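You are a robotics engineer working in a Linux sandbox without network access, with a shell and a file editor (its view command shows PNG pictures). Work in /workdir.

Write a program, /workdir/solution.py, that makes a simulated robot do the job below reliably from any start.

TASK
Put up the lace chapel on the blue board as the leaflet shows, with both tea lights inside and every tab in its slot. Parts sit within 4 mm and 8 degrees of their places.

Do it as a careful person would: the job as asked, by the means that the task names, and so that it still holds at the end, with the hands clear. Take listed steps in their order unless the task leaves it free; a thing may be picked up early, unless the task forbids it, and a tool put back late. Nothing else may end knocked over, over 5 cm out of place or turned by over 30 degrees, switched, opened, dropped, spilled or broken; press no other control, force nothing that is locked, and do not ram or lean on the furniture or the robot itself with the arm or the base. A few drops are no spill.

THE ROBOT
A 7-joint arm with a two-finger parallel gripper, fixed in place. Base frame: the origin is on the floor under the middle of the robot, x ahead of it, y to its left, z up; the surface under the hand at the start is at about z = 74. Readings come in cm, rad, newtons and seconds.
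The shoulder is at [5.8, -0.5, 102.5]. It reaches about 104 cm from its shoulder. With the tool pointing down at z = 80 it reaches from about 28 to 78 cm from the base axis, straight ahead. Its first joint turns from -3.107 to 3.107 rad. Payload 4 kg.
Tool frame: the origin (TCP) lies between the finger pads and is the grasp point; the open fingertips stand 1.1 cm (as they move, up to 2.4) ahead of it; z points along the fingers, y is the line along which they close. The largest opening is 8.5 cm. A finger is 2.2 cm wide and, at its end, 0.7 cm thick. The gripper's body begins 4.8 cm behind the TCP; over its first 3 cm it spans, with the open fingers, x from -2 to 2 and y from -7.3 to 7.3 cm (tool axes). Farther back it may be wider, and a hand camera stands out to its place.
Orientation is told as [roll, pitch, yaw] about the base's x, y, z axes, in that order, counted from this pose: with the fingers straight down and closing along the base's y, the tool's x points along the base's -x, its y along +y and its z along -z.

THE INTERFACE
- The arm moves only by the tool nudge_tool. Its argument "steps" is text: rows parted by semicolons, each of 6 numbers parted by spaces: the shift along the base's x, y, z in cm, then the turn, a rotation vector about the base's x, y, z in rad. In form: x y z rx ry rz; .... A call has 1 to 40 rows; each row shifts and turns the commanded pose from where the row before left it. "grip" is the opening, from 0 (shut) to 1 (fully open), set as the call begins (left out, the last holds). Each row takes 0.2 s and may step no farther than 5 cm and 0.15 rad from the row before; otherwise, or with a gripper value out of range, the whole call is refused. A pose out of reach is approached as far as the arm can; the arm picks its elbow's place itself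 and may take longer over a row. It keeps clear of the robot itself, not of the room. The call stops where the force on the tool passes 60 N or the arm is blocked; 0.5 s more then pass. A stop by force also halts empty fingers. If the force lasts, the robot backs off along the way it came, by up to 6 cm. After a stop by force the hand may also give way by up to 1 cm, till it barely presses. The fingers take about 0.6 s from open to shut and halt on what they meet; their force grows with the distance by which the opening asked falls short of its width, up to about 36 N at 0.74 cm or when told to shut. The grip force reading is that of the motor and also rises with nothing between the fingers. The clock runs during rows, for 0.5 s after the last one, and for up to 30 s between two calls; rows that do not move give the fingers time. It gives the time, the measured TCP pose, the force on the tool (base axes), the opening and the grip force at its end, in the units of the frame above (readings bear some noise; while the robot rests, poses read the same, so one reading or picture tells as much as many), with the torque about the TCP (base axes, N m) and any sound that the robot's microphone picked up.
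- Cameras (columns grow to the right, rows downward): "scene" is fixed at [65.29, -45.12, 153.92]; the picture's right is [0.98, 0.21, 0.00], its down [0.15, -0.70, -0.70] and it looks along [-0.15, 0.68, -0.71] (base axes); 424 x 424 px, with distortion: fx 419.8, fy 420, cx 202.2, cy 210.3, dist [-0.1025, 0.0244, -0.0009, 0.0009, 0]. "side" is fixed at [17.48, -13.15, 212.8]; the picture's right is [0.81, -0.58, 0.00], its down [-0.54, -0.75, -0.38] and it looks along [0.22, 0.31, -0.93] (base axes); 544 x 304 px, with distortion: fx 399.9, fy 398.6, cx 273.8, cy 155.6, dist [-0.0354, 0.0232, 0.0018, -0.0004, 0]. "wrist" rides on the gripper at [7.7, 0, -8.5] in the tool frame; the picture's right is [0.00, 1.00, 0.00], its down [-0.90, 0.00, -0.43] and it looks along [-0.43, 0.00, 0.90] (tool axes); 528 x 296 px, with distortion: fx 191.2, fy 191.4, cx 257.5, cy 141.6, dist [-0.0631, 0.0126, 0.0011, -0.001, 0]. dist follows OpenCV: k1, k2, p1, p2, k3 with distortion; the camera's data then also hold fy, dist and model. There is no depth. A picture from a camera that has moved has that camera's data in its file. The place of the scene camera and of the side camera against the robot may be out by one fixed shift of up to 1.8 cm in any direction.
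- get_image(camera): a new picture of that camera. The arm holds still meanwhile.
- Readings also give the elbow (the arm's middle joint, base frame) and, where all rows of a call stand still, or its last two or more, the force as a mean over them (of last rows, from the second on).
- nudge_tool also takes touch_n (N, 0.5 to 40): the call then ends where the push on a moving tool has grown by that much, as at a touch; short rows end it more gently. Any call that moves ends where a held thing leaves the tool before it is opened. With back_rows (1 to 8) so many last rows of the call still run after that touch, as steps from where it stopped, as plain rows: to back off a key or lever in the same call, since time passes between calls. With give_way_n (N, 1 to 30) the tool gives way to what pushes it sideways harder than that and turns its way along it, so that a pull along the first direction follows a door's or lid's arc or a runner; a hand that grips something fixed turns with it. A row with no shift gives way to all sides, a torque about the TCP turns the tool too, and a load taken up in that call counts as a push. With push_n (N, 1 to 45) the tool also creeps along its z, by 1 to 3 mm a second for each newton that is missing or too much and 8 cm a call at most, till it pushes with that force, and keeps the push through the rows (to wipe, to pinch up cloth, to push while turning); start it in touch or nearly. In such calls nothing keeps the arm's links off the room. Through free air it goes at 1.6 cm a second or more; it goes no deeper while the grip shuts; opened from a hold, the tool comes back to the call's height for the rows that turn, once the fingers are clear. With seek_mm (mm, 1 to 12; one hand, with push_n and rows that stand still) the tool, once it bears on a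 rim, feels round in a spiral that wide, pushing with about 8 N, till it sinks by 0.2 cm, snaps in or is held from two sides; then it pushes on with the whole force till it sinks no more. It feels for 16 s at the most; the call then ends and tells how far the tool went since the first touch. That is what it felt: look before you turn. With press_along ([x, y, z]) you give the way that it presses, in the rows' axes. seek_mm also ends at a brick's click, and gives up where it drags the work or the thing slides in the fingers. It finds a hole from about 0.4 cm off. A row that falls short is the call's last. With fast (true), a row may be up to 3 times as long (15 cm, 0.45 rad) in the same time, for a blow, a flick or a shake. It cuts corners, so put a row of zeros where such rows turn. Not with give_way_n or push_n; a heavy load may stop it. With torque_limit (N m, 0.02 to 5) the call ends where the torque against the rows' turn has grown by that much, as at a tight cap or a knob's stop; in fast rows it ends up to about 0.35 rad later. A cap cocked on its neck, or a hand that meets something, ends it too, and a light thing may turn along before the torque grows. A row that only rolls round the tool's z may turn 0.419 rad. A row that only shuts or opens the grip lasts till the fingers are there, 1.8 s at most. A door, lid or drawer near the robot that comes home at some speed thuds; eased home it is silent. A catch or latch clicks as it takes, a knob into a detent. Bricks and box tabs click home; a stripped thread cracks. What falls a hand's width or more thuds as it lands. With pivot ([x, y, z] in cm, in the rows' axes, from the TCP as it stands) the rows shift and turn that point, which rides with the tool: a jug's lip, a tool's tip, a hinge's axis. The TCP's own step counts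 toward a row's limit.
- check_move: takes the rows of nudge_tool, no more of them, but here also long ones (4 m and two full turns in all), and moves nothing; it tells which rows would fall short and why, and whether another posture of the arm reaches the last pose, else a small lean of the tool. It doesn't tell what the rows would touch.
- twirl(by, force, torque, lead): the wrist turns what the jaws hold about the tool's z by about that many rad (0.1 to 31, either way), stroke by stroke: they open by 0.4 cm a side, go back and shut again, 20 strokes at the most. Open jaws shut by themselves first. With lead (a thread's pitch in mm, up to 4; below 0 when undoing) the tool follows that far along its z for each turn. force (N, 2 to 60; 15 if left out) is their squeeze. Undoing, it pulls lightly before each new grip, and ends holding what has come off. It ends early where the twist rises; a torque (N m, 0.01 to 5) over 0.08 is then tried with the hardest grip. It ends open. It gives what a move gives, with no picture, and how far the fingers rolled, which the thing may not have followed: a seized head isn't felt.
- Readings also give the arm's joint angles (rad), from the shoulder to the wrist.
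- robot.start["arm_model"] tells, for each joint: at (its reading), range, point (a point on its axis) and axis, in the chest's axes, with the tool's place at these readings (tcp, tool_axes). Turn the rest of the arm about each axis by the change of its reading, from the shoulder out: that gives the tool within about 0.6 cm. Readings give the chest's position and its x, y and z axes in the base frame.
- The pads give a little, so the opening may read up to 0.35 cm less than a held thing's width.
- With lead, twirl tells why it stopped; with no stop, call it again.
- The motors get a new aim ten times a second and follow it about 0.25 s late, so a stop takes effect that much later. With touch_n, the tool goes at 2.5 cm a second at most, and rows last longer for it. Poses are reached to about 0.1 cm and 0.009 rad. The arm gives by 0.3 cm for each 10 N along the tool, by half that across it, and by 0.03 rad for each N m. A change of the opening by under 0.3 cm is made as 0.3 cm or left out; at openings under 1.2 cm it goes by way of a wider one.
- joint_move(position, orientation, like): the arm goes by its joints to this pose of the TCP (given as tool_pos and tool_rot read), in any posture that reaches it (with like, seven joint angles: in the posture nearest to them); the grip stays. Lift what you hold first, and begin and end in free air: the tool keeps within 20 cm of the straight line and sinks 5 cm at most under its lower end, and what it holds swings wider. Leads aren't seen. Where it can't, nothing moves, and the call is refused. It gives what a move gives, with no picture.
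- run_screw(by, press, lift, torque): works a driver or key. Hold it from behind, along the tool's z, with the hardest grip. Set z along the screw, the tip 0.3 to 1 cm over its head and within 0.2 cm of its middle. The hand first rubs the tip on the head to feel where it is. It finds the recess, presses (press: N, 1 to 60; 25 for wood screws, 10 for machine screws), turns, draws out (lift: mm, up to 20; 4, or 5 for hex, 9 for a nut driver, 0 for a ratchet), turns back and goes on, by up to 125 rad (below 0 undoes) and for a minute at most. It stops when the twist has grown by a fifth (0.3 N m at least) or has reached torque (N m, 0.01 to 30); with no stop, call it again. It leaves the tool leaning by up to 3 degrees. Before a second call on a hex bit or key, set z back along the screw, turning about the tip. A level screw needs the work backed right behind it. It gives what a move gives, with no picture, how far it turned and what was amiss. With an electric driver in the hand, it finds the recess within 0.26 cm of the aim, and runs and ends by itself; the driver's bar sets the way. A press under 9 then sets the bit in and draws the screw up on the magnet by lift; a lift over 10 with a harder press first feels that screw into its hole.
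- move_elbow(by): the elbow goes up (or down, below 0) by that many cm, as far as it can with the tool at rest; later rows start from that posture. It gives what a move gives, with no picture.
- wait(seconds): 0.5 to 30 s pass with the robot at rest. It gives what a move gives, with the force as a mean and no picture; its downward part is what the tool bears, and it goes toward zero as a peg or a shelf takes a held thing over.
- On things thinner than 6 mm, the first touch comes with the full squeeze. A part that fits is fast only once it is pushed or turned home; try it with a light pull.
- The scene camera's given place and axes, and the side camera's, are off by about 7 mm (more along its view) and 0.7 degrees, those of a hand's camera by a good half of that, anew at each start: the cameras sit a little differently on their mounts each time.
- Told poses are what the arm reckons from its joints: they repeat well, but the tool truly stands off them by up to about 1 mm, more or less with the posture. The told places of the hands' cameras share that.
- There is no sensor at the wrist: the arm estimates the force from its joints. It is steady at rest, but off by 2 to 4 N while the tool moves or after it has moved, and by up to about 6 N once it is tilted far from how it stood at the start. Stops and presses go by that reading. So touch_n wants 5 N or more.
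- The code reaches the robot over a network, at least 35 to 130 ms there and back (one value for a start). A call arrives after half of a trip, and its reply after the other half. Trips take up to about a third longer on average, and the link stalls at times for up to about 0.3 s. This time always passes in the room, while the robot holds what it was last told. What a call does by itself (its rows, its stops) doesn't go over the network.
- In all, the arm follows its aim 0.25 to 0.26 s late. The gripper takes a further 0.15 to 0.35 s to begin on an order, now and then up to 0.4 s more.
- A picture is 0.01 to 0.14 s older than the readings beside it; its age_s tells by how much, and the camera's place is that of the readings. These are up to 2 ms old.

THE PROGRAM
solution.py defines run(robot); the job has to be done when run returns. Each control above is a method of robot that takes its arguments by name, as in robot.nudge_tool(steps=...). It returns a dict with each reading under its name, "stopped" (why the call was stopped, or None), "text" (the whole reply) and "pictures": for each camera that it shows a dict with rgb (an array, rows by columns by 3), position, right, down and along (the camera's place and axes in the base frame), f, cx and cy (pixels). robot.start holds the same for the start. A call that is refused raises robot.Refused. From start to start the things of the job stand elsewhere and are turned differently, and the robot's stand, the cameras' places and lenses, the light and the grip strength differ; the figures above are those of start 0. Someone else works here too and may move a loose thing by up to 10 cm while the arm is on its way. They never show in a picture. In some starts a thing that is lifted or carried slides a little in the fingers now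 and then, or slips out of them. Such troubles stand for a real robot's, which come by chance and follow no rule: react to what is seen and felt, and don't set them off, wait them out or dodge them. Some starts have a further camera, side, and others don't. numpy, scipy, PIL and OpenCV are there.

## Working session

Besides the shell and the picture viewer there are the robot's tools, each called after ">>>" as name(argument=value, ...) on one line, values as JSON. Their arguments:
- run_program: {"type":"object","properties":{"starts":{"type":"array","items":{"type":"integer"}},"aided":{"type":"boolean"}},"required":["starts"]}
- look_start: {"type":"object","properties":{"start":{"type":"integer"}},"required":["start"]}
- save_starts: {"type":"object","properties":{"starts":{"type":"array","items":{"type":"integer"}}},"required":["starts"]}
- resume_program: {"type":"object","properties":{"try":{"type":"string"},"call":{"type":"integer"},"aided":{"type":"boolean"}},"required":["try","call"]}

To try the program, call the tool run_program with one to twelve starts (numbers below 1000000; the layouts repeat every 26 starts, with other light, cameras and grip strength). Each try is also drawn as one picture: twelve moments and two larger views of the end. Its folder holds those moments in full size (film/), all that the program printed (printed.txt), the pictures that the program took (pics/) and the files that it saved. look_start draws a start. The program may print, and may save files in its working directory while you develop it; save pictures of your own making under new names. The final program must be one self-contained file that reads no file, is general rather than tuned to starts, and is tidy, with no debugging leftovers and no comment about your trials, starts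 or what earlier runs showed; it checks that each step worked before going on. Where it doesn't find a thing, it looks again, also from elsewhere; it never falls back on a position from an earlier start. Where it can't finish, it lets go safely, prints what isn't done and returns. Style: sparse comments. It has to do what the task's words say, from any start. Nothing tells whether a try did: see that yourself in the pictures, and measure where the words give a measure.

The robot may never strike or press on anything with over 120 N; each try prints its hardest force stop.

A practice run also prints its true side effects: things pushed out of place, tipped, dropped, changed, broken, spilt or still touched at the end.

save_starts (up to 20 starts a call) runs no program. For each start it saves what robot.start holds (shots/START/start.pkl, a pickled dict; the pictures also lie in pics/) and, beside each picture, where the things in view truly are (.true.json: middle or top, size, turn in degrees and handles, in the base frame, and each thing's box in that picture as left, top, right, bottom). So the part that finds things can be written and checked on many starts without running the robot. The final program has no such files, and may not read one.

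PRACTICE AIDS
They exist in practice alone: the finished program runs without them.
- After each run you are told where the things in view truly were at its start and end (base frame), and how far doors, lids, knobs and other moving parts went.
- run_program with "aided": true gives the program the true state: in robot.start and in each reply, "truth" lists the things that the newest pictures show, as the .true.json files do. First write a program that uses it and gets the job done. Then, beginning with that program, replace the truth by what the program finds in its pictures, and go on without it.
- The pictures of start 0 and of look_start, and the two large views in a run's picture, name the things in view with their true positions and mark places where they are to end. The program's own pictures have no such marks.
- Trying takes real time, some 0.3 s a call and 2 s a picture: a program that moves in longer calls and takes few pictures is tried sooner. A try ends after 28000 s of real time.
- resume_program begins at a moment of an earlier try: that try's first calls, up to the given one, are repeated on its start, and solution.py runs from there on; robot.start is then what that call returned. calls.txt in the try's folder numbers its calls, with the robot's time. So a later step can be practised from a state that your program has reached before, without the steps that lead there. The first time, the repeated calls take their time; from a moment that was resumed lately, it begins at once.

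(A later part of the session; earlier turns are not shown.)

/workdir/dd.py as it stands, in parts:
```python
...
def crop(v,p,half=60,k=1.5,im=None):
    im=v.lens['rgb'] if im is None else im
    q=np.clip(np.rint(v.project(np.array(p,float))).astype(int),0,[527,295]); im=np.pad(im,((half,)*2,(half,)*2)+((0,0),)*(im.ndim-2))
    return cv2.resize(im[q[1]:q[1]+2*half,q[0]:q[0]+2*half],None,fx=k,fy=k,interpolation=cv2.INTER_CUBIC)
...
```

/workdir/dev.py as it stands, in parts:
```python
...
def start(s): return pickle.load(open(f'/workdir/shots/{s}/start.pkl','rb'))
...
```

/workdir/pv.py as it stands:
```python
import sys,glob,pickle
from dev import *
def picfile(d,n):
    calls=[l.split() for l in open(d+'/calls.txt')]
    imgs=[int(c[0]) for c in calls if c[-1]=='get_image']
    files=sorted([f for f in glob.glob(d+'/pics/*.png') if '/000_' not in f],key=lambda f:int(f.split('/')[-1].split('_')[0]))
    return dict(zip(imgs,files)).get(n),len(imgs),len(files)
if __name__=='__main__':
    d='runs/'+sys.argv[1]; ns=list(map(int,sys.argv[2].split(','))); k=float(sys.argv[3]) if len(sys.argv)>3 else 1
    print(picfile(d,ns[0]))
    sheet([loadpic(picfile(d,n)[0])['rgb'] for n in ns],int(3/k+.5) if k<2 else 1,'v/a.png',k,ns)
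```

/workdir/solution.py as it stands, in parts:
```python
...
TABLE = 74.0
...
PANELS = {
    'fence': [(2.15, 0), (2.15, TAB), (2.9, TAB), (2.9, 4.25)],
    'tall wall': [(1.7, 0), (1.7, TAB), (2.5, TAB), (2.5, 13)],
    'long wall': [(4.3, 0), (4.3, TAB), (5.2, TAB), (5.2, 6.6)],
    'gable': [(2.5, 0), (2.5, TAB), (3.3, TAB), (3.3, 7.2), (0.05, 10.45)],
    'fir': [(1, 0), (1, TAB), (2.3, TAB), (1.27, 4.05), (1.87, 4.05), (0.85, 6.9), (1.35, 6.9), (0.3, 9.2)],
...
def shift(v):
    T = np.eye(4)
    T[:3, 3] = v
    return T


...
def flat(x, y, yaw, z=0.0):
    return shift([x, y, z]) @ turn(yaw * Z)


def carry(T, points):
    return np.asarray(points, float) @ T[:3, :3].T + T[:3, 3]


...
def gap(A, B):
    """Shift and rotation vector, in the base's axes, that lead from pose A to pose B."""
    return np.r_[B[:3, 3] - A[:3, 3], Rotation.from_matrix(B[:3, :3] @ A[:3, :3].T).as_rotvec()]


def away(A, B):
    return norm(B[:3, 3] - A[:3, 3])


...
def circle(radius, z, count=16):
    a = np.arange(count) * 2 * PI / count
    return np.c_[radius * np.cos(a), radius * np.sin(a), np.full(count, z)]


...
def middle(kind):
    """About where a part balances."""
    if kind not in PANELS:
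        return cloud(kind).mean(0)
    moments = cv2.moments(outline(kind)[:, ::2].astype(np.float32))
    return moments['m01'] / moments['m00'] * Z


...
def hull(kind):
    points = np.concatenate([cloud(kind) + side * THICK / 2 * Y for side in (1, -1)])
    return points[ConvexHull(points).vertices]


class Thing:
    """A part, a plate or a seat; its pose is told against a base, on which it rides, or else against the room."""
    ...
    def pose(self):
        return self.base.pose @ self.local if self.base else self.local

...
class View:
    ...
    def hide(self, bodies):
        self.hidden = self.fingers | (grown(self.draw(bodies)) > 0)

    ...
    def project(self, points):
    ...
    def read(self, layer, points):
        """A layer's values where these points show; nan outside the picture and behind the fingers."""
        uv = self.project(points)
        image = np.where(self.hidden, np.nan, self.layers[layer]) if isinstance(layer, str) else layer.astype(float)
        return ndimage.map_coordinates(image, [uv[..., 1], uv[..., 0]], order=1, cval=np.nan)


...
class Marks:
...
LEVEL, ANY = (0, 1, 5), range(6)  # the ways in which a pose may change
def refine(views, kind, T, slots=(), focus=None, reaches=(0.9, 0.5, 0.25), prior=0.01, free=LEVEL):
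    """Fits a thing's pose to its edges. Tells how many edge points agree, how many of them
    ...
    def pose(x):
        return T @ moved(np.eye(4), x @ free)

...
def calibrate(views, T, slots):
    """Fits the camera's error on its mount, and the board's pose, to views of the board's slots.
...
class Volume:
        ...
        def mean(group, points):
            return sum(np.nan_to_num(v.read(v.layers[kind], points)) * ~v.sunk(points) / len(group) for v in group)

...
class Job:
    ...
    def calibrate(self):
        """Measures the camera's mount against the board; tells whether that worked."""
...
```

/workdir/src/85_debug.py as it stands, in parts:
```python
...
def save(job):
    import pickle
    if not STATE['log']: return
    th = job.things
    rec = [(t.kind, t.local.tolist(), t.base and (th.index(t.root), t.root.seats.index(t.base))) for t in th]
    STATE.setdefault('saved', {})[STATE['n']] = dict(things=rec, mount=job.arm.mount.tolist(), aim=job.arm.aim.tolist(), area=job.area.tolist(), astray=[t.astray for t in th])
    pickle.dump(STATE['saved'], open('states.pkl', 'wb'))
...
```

View /workdir/v/a.png

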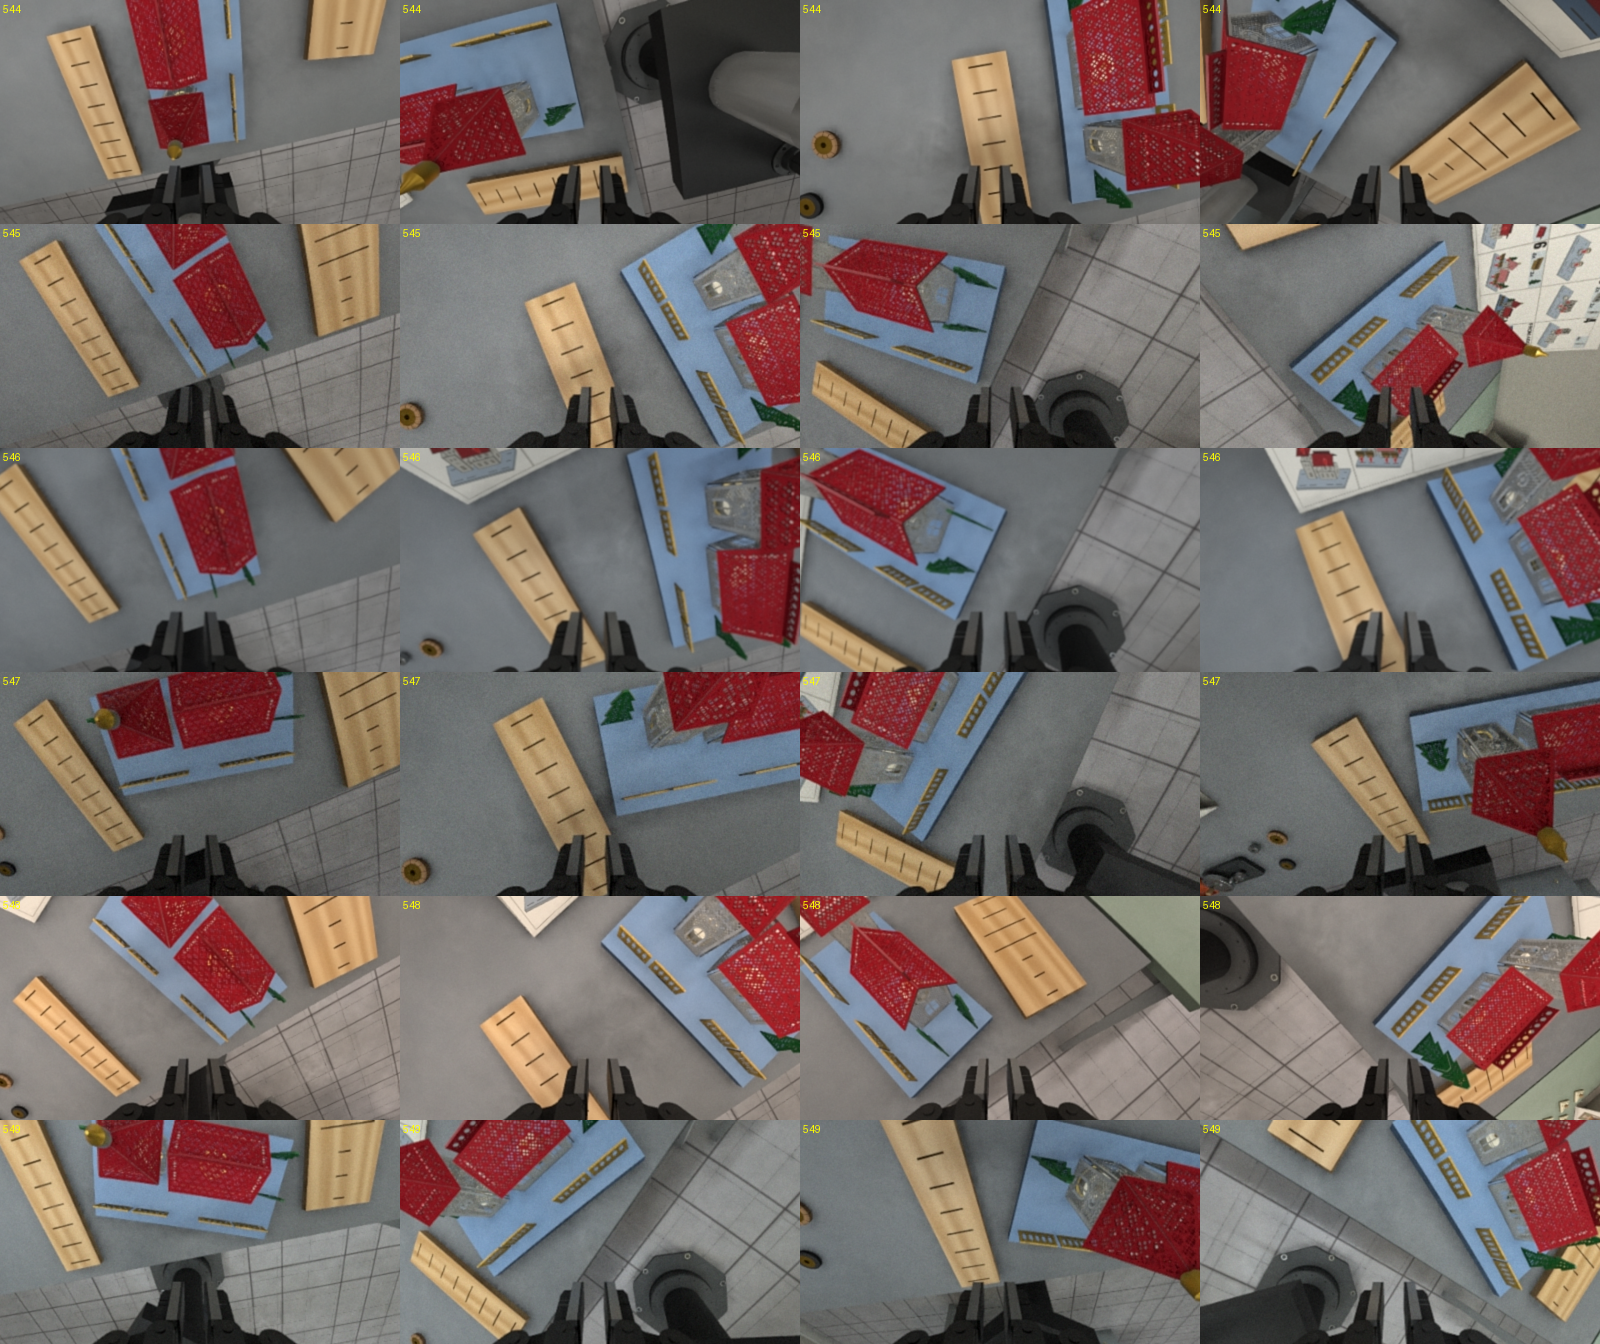

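View /workdir/v/b.png

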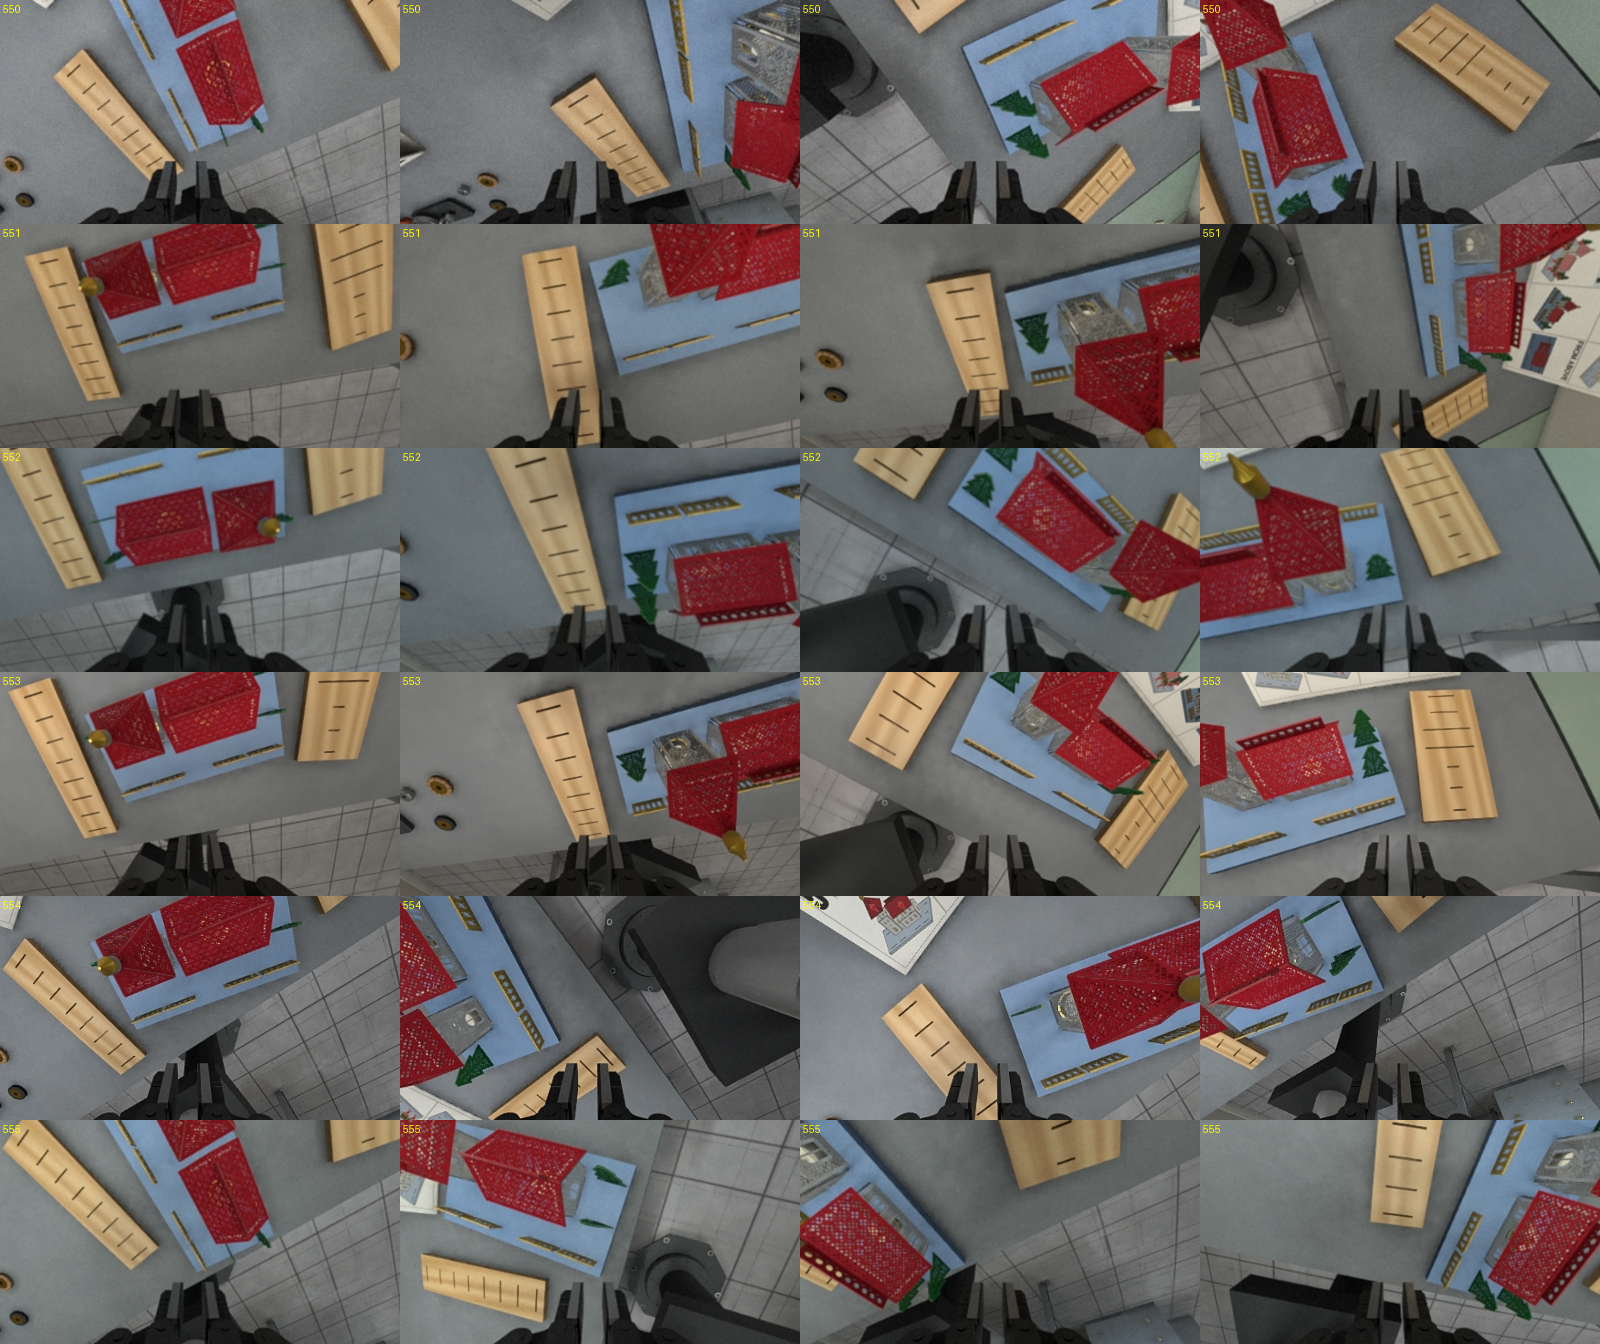

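```bash
cd /workdir && cat > fm.py <<'E'
import sys, glob, re, json, numpy as np
from PIL import Image, ImageDraw
tiles=[]
for r in sorted(glob.glob(sys.argv[1])):
    L=[l.split() for l in open(r+'/calls.txt')]
    L=[l for l in L if l[3]!='move_elbow']
    s=''.join({'nudge_tool':'n','get_image':'I','joint_move':'J'}[l[3]] for l in L)
    ps = sorted(glob.glob(r+'/pics/*_wrist.png'), key=lambda p:int(p.split('/')[-1].split('_')[0]))
    ps = ps[-s.count('I'):]
    for m in list(re.finditer(r'(nI){6,}',s))[1:]:
        k=s[:m.start()].count('I')
        a=Image.open(ps[k]).convert('RGB').crop((64,0,464,224))
        ImageDraw.Draw(a).text((3,3), r[-3:]+' '+L[m.start()][1], fill='yellow')
        tiles.append(a)
im=Image.new('RGB',(1600,224*((len(tiles)+3)//4)))
for i,a in enumerate(tiles): im.paste(a,(400*(i%4),224*(i//4)))
im.save('v/a.png')
E
rm -f v/a.png; python3 fm.py 'runs/042_*'; cat runs/042_start544/pics/728_wrist.json | head -c 700; sed -n 1,40p lib.py
```

```text
{"position": [66.65, -22.18, 99.47], "right": [0.4894, -0.8462, -0.2106], "down": [-0.6232, -0.5082, 0.5943], "along": [-0.6101, -0.1596, -0.7762], "f": 191.2, "cx": 257.5, "cy": 141.6, "fy": 191.4, "dist": [-0.0631, 0.0126, 0.0011, -0.001, 0], "model": "radial", "age_s": 0.022}import glob,time,pickle,json,sys
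exec(compile(''.join(open(f).read() for f in sorted(glob.glob('/workdir/src/[0-8]*.py'))),'solution_src','exec'))
from dev import sheet,truth,start,loadpic
np.set_printoptions(precision=3,suppress=True,linewidth=200)
def xyt(T): return np.r_[T[:2,3],np.degrees(np.arctan2(T[1,0],T[0,0]))].round(2)
def overlay(view,items,k=2):
    im=cv2.resize(np.ascontiguousarray(view.lens['rgb']),None,fx=k,fy=k,interpolation=cv2.INTER_CUBIC)
    for kind,T in items:
        L=[rectangle(*PLATES[kind],DECK),np.array([[0,0,DECK],[5,0,DECK]])] if kind in PLATES else [on_leaflet(rectangle(20.5,14.85,0)),rectangle(20.5,12.5,0)+11.1*Y] if kind=='leaflet' else [circle(1.8,1.8)] if kind=='tea light' else [outline(kind)] if kind in PANELS else pieces(kind)
        for l in L:
            uv=(view.project(carry(T,dotted(l,1)[0]))+.5)*k-.5
            cv2.polylines(im,[np.rint(uv*8).astype(np.int32)],True,(0,255,0),1,cv2.LINE_AA,3)
    c=cv2.findContours(cv2.resize(view.hidden.astype(np.uint8),None,fx=k,fy=k),cv2.RETR_LIST,cv2.CHAIN_APPROX_NONE)[0]; cv2.drawContours(im,c,-1,(255,0,255),1)
    return im
from pv import picfile
def P(r): return shift(r['tool_pos']) @ turn(Rotation.from_euler('xyz', r['tool_rot']).as_rotvec()) @ DOWN
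def getview(run,n,mount=None):
    d='runs/'+run; calls=pickle.load(open(d+'/calls.pkl','rb'))
    op=[o['grip_width'] for m,_,_,o in calls if m<=n and 'grip_width' in o][-1]
    if mount is None:
        l=[l for l in open(d+'/log.txt') if ' mount ' in l][-1]; mount=moved(np.eye(4),np.array(l.split('[')[1].split(']')[0].split(),float))
    return View(loadpic(picfile(d,n)[0]),op,mount)
def orthov(view,o,u,v,ur,vr,res):
    a,b=np.meshgrid(np.arange(ur[0],ur[1],1/res),np.arange(vr[1],vr[0],-1/res))
    uv=view.project(np.array(o)+a[...,None]*np.array(u)+b[...,None]*np.array(v)).astype(np.float32)
    from dev import grid
    return grid(cv2.remap(view.lens['rgb'],uv[...,0],uv[...,1],cv2.INTER_CUBIC),ur,vr,res)
def imagecalls(run): return [int(l.split()[0]) for l in open(f'runs/{run}/calls.txt') if 'get_image' in l]
def showmarks(view,kind,T,slots=(),reach=.25,k=4,half=60):
    im=cv2.resize(np.ascontiguousarray(view.lens['rgb']),None,fx=k,fy=k,interpolation=cv2.INTER_CUBIC)
    if kind in('roof','spire'):
        for b in pieces(kind):
            cv2.polylines(im,[cv2.convexHull(np.rint(((view.project(carry(T,b))+.5)*k-.5)*8).astype(np.int32))],True,(255,255,0),1,cv2.LINE_AA,3)
    for m in find_marks(view,kind,T,reach,slots):
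        for p,e in zip((view.project(carry(T,m.points))+.5)*k-.5,m.misfit(T)): cv2.circle(im,tuple(np.rint(p).astype(int)),2,(0,255,0) if abs(e)<.15 else (0,0,255),-1)
    c=np.rint(view.project(carry(T,[0,0,2.]))*k).astype(int); im=np.pad(im,((half*k,)*2,(half*k,)*2,(0,0)))
    return im[c[1]:c[1]+2*half*k,c[0]:c[0]+2*half*k]
```

View /workdir/v/a.png

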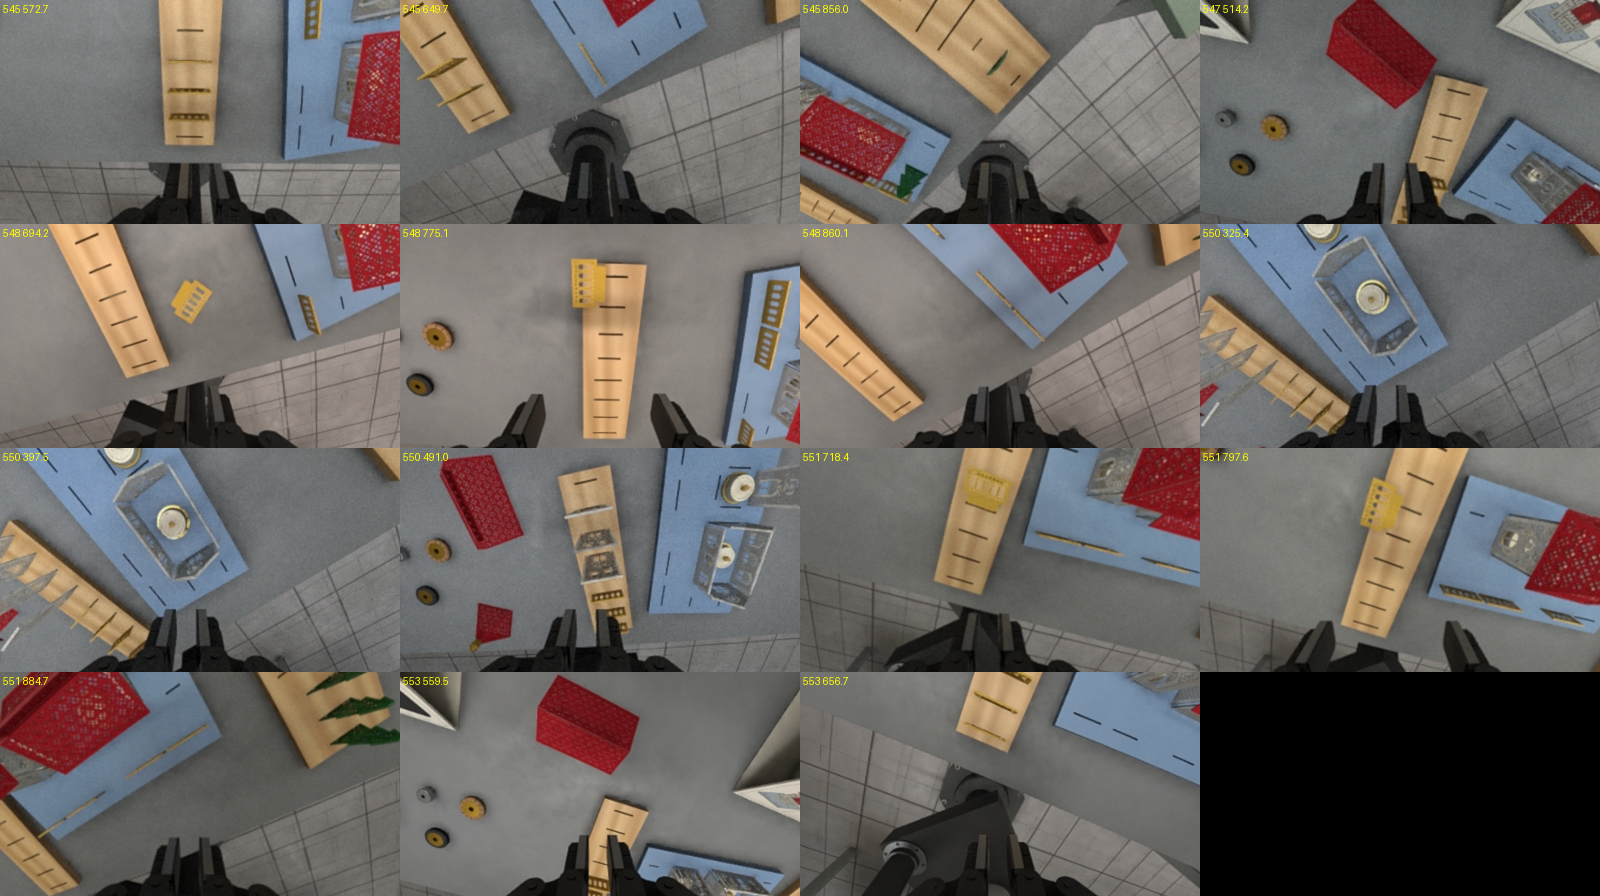

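```bash
cd /workdir && cat > fq.py <<'E'
import glob, json, numpy as np
from PIL import Image
from multiprocessing import Pool
from solution import *
END={
544:"46.0 -10.3 -6|39.8 -15.9 51.0 -17.1 57.4 -17.7 33.5 -15.3 39.2 -9.4 36.9 -6.5 39.9 -4.1 42.2 -7.1 33.2 -4.5 59.9 -6.2 59.4 -12.2 49.9 -11.5 50.6 -4.4 55.7 -8.5 44.7 -7.3",
545:"60.0 23.2 -125|58.1 31.3 61.7 36.5 51.7 22.2 48.0 16.8 68.4 25.6 64.6 24.9 63.9 28.7 67.7 29.4 71.3 31.6 56.8 9.0 51.9 12.4 63.0 16.3 57.1 20.4 63.1 22.9 56.9 13.9",
546:"55.4 22.1 -136|59.7 35.0 47.1 22.7 42.4 18.3 55.1 30.5 60.3 23.0 60.4 26.8 64.2 26.7 64.1 22.9 68.1 28.2 49.6 8.9 45.4 13.2 57.0 14.8 52.0 20.0 50.5 13.6 58.5 21.3",
547:"48.0 -20.2 -104.5|45.0 -7.0 43.4 -13.2 40.6 -24.0 39.0 -30.2 51.7 -16.9 49.8 -13.6 53.0 -11.6 55.0 -14.9 49.9 -34.6 44.1 -33.0 55.7 -8.3 46.2 -23.7 53.2 -25.5 48.4 -30.0 51.1 -19.3",
548:"61.2 10.6 -123|59.1 18.7 62.5 24.0 53.0 9.3 49.5 3.9 65.8 12.5 65.0 16.3 68.7 17.1 69.5 13.3 58.5 -3.7 53.5 -0.4 72.3 19.4 58.4 7.7 64.5 3.8 58.5 1.2 64.4 10.4",
549:"49.2 28.7 -65|38.5 37.0 41.2 31.2 45.9 21.0 48.6 15.3 50.1 33.6 46.4 34.9 47.8 38.4 51.3 37.2 47.7 42.8 54.4 16.3 59.8 18.8 50.1 24.8 56.7 27.8 55.6 21.3 51.0 31.4",
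550:"49.7 -22.7 177|55.6 -16.8 44.5 -16.2 38.1 -15.8 62.0 -17.1 53.7 -25.6 56.5 -23.1 59.0 -26.0 56.2 -28.5 62.8 -27.9 36.0 -27.4 36.3 -21.4 45.4 -28.8 45.8 -21.6 40.0 -24.9 51.1 -25.6",
551:"47.4 28.0 -40|34.2 31.1 47.7 19.6 39.2 26.9 52.6 15.5 42.3 32.5 41.9 36.3 46.0 32.9 45.8 36.6 61.2 23.5 57.3 19.0 40.1 40.1 49.8 24.9 54.5 30.4 56.4 24.1 48.0 31.2",
552:"45.1 25.7 134|57.9 21.5 53.5 26.0 45.6 34.0 41.2 38.6 46.0 20.8 49.7 20.7 49.8 16.9 45.9 17.0 31.8 31.4 51.3 13.0 36.1 35.6 37.9 24.0 43.0 29.0 36.6 30.4 44.3 22.6",
553:"45.7 26.4 -40|32.5 29.2 37.5 25.1 51.0 14.0 46.1 18.0 44.3 31.2 40.5 30.8 40.2 34.6 44.0 34.9 38.3 38.3 55.7 17.5 59.6 22.1 48.2 23.3 52.8 28.9 54.8 22.6 46.3 29.5",
554:"39.3 -24.0 -105|34.7 -17.0 36.4 -10.8 30.1 -34.0 31.8 -27.8 41.1 -17.5 43.0 -20.7 44.5 -15.6 46.3 -18.8 41.1 -38.3 47.1 -12.3 35.3 -36.8 44.4 -29.4 37.5 -27.5 39.5 -33.8 42.4 -23.2",
555:"43.3 -23.8 176|49.4 -18.0 38.2 -17.3 31.7 -16.8 55.8 -18.5 47.2 -26.8 50.1 -24.4 52.6 -27.3 49.7 -29.8 29.6 -28.4 56.4 -29.2 30.0 -22.4 39.0 -30.0 39.5 -22.8 44.8 -26.8 33.8 -26.0"}
def load(p):
    d=json.load(open(p[:-4]+'.json')); d['rgb']=np.array(Image.open(p).convert('RGB')); return d
def one(n):
    b,p=END[n].split('|'); b=np.array(b.split(),float); p=np.array(p.split(),float).reshape(-1,2)
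    B=Thing('board',flat(b[0],b[1],np.radians(b[2]),TABLE))
    slots=[s for s in B.seats if s.kind in PANELS]
    S=np.array([s.pose[:2,3] for s in slots]); D=norm(p[:,None]-S,axis=-1)
    out=f'{n} panels {len(set(D.argmin(1)))} max {10*D.min(1).max():.1f}mm'
    ps=sorted(glob.glob(f'runs/042_start{n}/pics/*_wrist.png'),key=lambda p:int(p.split('/')[-1].split('_')[0]))
    ps=ps[-open(f'runs/042_start{n}/calls.txt').read().count('get_image'):]
    share,mount,B.local=calibrate([View(load(q),0,np.eye(4)) for q in ps[6:14]],B.pose,slots)
    V=[View(load(q),1.3,mount) for q in ps[-4:]]
    tops=[s for s in B.seats if s.kind in('roof','spire')]
    for s in tops:
        for v in V: v.hide([carry(o.pose,hull(o.kind)) for o in tops if o is not s])
        f=refine(V,s.kind,s.pose,free=ANY); e=gap(s.pose@shift(middle(s.kind)),f.pose@shift(middle(s.kind)))
        out+=f' | {s.kind} {10*norm(e[:3]):.1f}mm {np.degrees(norm(e[3:])):.1f}deg ({f.share:.2f})'
    tiles=[]
    for s in [s for s in B.seats if s.kind=='tea light']:
        best=None
        for q in ps[22:]:
            d=json.load(open(q[:-4]+'.json')); r=np.array(d['position'])-s.pose[:3,3]
            if norm(r[:2])>0.5*r[2]: continue
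            v=View(load(q),1.3,mount)
            if np.nan_to_num(v.read('pale',carry(s.pose,circle(1.25,1.8,8)))).mean()<0.6: continue
            f=refine([v],'tea light',s.pose,reaches=(0.5,0.25))
            if f.count>=24: best=(q,f,v)
        if best:
            out+=f" | light {10*away(s.pose,best[1].pose):.1f}mm @{best[0].split('/')[-1][:3]}"
            c=np.rint(best[2].project(carry(s.pose,[0,0,1.]))).astype(int)
            tiles.append(cv2.resize(np.pad(best[2].lens['rgb'],((40,40),(40,40),(0,0)))[c[1]:c[1]+80,c[0]:c[0]+80],(160,160),interpolation=cv2.INTER_CUBIC))
        else: out+=' | light ?'; tiles.append(np.zeros((160,160,3),np.uint8))
    return out,np.hstack(tiles)
if __name__=='__main__':
    R=Pool(4).map(one,sorted(END))
    for o,_ in R: print(o)
    Image.fromarray(np.vstack([np.hstack([t for _,t in R[i:i+4]]) for i in (0,4,8)])).save('v/a.png')
E
rm -f v/a.png; OMP_NUM_THREADS=1 python3 fq.py
```

```text
544 panels 15 max 1.9mm | spire 1.7mm 1.6deg (0.80) | roof 1.0mm 0.6deg (0.90) | light 1.0mm @385 | light 0.5mm @374
545 panels 15 max 1.4mm | spire 1.5mm 1.6deg (0.95) | roof 1.8mm 1.8deg (0.88) | light 0.2mm @253 | light 0.4mm @312
546 panels 15 max 1.6mm | spire 1.4mm 1.8deg (0.87) | roof 1.2mm 0.3deg (0.84) | light 1.0mm @137 | light 0.4mm @394
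547 panels 15 max 1.7mm | spire 2.2mm 2.0deg (0.87) | roof 2.3mm 1.1deg (0.98) | light 0.8mm @315 | light 1.3mm @343
548 panels 15 max 1.1mm | spire 1.3mm 1.6deg (0.95) | roof 1.3mm 1.7deg (0.86) | light 1.5mm @274 | light 0.8mm @362
549 panels 15 max 2.2mm | spire 1.5mm 2.7deg (0.83) | roof 1.6mm 0.2deg (0.82) | light 0.9mm @256 | light 0.7mm @362
550 panels 15 max 2.0mm | spire 1.4mm 0.9deg (0.93) | roof 1.5mm 0.7deg (0.85) | light 1.9mm @375 | light 1.1mm @448
551 panels 15 max 2.3mm | spire 0.5mm 2.0deg (0.84) | roof 0.5mm 2.0deg (0.90) | light 0.0mm @283 | light 1.1mm @361
552 panels 15 max 1.6mm | spire 3.9mm 0.2deg (0.82) | roof 3.7mm 1.5deg (0.81) | light ? | light 0.8mm @388
553 panels 15 max 1.8mm | spire 1.1mm 0.8deg (0.86) | roof 1.7mm 0.5deg (0.80) | light 0.6mm @265 | light 0.7mm @394
554 panels 15 max 1.9mm | spire 1.7mm 2.1deg (0.85) | roof 1.9mm 1.1deg (0.88) | light 1.0mm @286 | light 0.9mm @344
555 panels 15 max 1.4mm | spire 1.1mm 0.6deg (0.93) | roof 1.2mm 0.5deg (0.94) | light 0.3mm @256 | light 0.8mm @343
```

View /workdir/v/a.png

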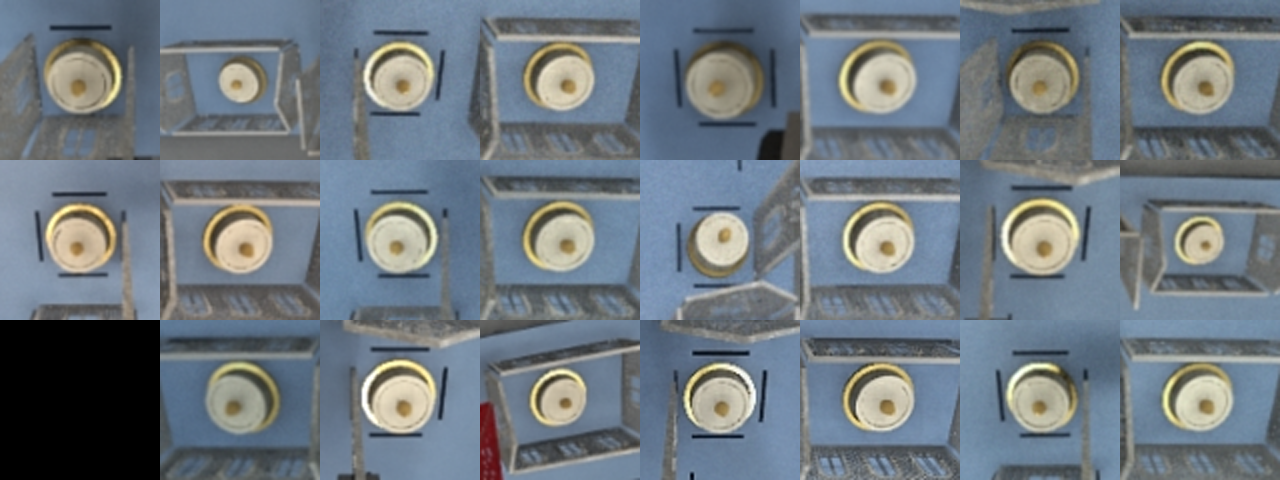

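```bash
cd /workdir && cat > fq2.py <<'E'
from fq import *
n=552
B=Thing('board',flat(45.5,25.8,np.radians(134),TABLE)); slots=[s for s in B.seats if s.kind in PANELS]
ps=sorted(glob.glob(f'runs/042_start{n}/pics/*_wrist.png'),key=lambda p:int(p.split('/')[-1].split('_')[0]))
ps=ps[-open(f'runs/042_start{n}/calls.txt').read().count('get_image'):]
share,mount,B.local=calibrate([View(load(q),0,np.eye(4)) for q in ps[6:14]],B.pose,slots)
print('start',B.pose[:2,3])
B.local=shift([-0.4,-0.1,0])@B.local
V=[View(load(q),1.3,mount) for q in ps[-4:]]
tops=[s for s in B.seats if s.kind in('roof','spire')]
for s in tops:
    for v in V: v.hide([carry(o.pose,hull(o.kind)) for o in tops if o is not s])
    f=refine(V,s.kind,s.pose,free=ANY); e=gap(s.pose@shift(middle(s.kind)),f.pose@shift(middle(s.kind)))
    print(s.kind,round(10*norm(e[:3]),1),'mm',round(np.degrees(norm(e[3:])),1))
s=B.seats[0]; tiles=[]
for q in ps[22:]:
    d=json.load(open(q[:-4]+'.json')); r=np.array(d['position'])-s.pose[:3,3]
    v=View(load(q),1.3,mount); c=np.rint(v.project(carry(s.pose,[0,0,1.]))).astype(int)
    if norm(r[:2])>0.8*r[2] or not(10<c[0]<518 and 10<c[1]<286) or v.fingers[c[1],c[0]]: continue
    f=refine([v],'tea light',s.pose,reaches=(0.5,0.25))
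    t=cv2.resize(np.pad(v.lens['rgb'],((40,40),(40,40),(0,0)))[c[1]:c[1]+80,c[0]:c[0]+80],(160,160),interpolation=cv2.INTER_CUBIC)
    cv2.putText(t,f"{q.split('/')[-1][:3]} {10*away(s.pose,f.pose):.1f}mm n{f.count}",(2,12),0,.42,(255,255,0)); tiles.append(t)
tiles=(tiles+[np.zeros((160,160,3),np.uint8)]*24)[:24]
Image.fromarray(np.vstack([np.hstack(tiles[i:i+8]) for i in (0,8,16)])).save('v/a.png')
E
rm -f v/a.png; python3 fq2.py; cmp solution.py runs/042_start544/solution.py && echo same; grep -nE "open\(|pickle|truth|log\(|TODO" solution.py; grep -n "print(" solution.py
```

```text
start [45.43803918 25.82964898]
spire 1.3 mm 0.3
roof 1.2 mm 1.5
same
1810:        print(f'Not in place: {missing}' if missing else 'The chapel is up.')
1819:        print('Stopped:', trouble)
```

View /workdir/v/a.png

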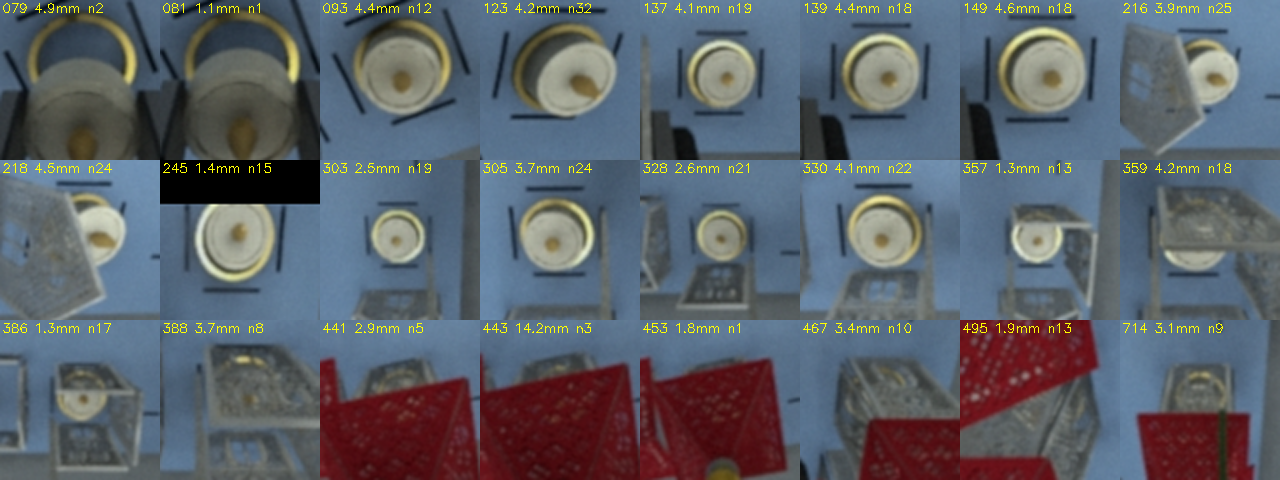

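```bash
cd /workdir && sed -e '/^B.local=shift/d' -e 's/^    t=cv2.resize/    if f.count>=22: print(q[-13:-10], round(10*away(s.pose,f.pose),1), "mm")\n    t=cv2.resize/' fq2.py > fq3.py && python3 fq3.py | tail -n +4
```

```text
123 0.7 mm
216 0.6 mm
218 0.5 mm
305 0.7 mm
330 0.3 mm
```

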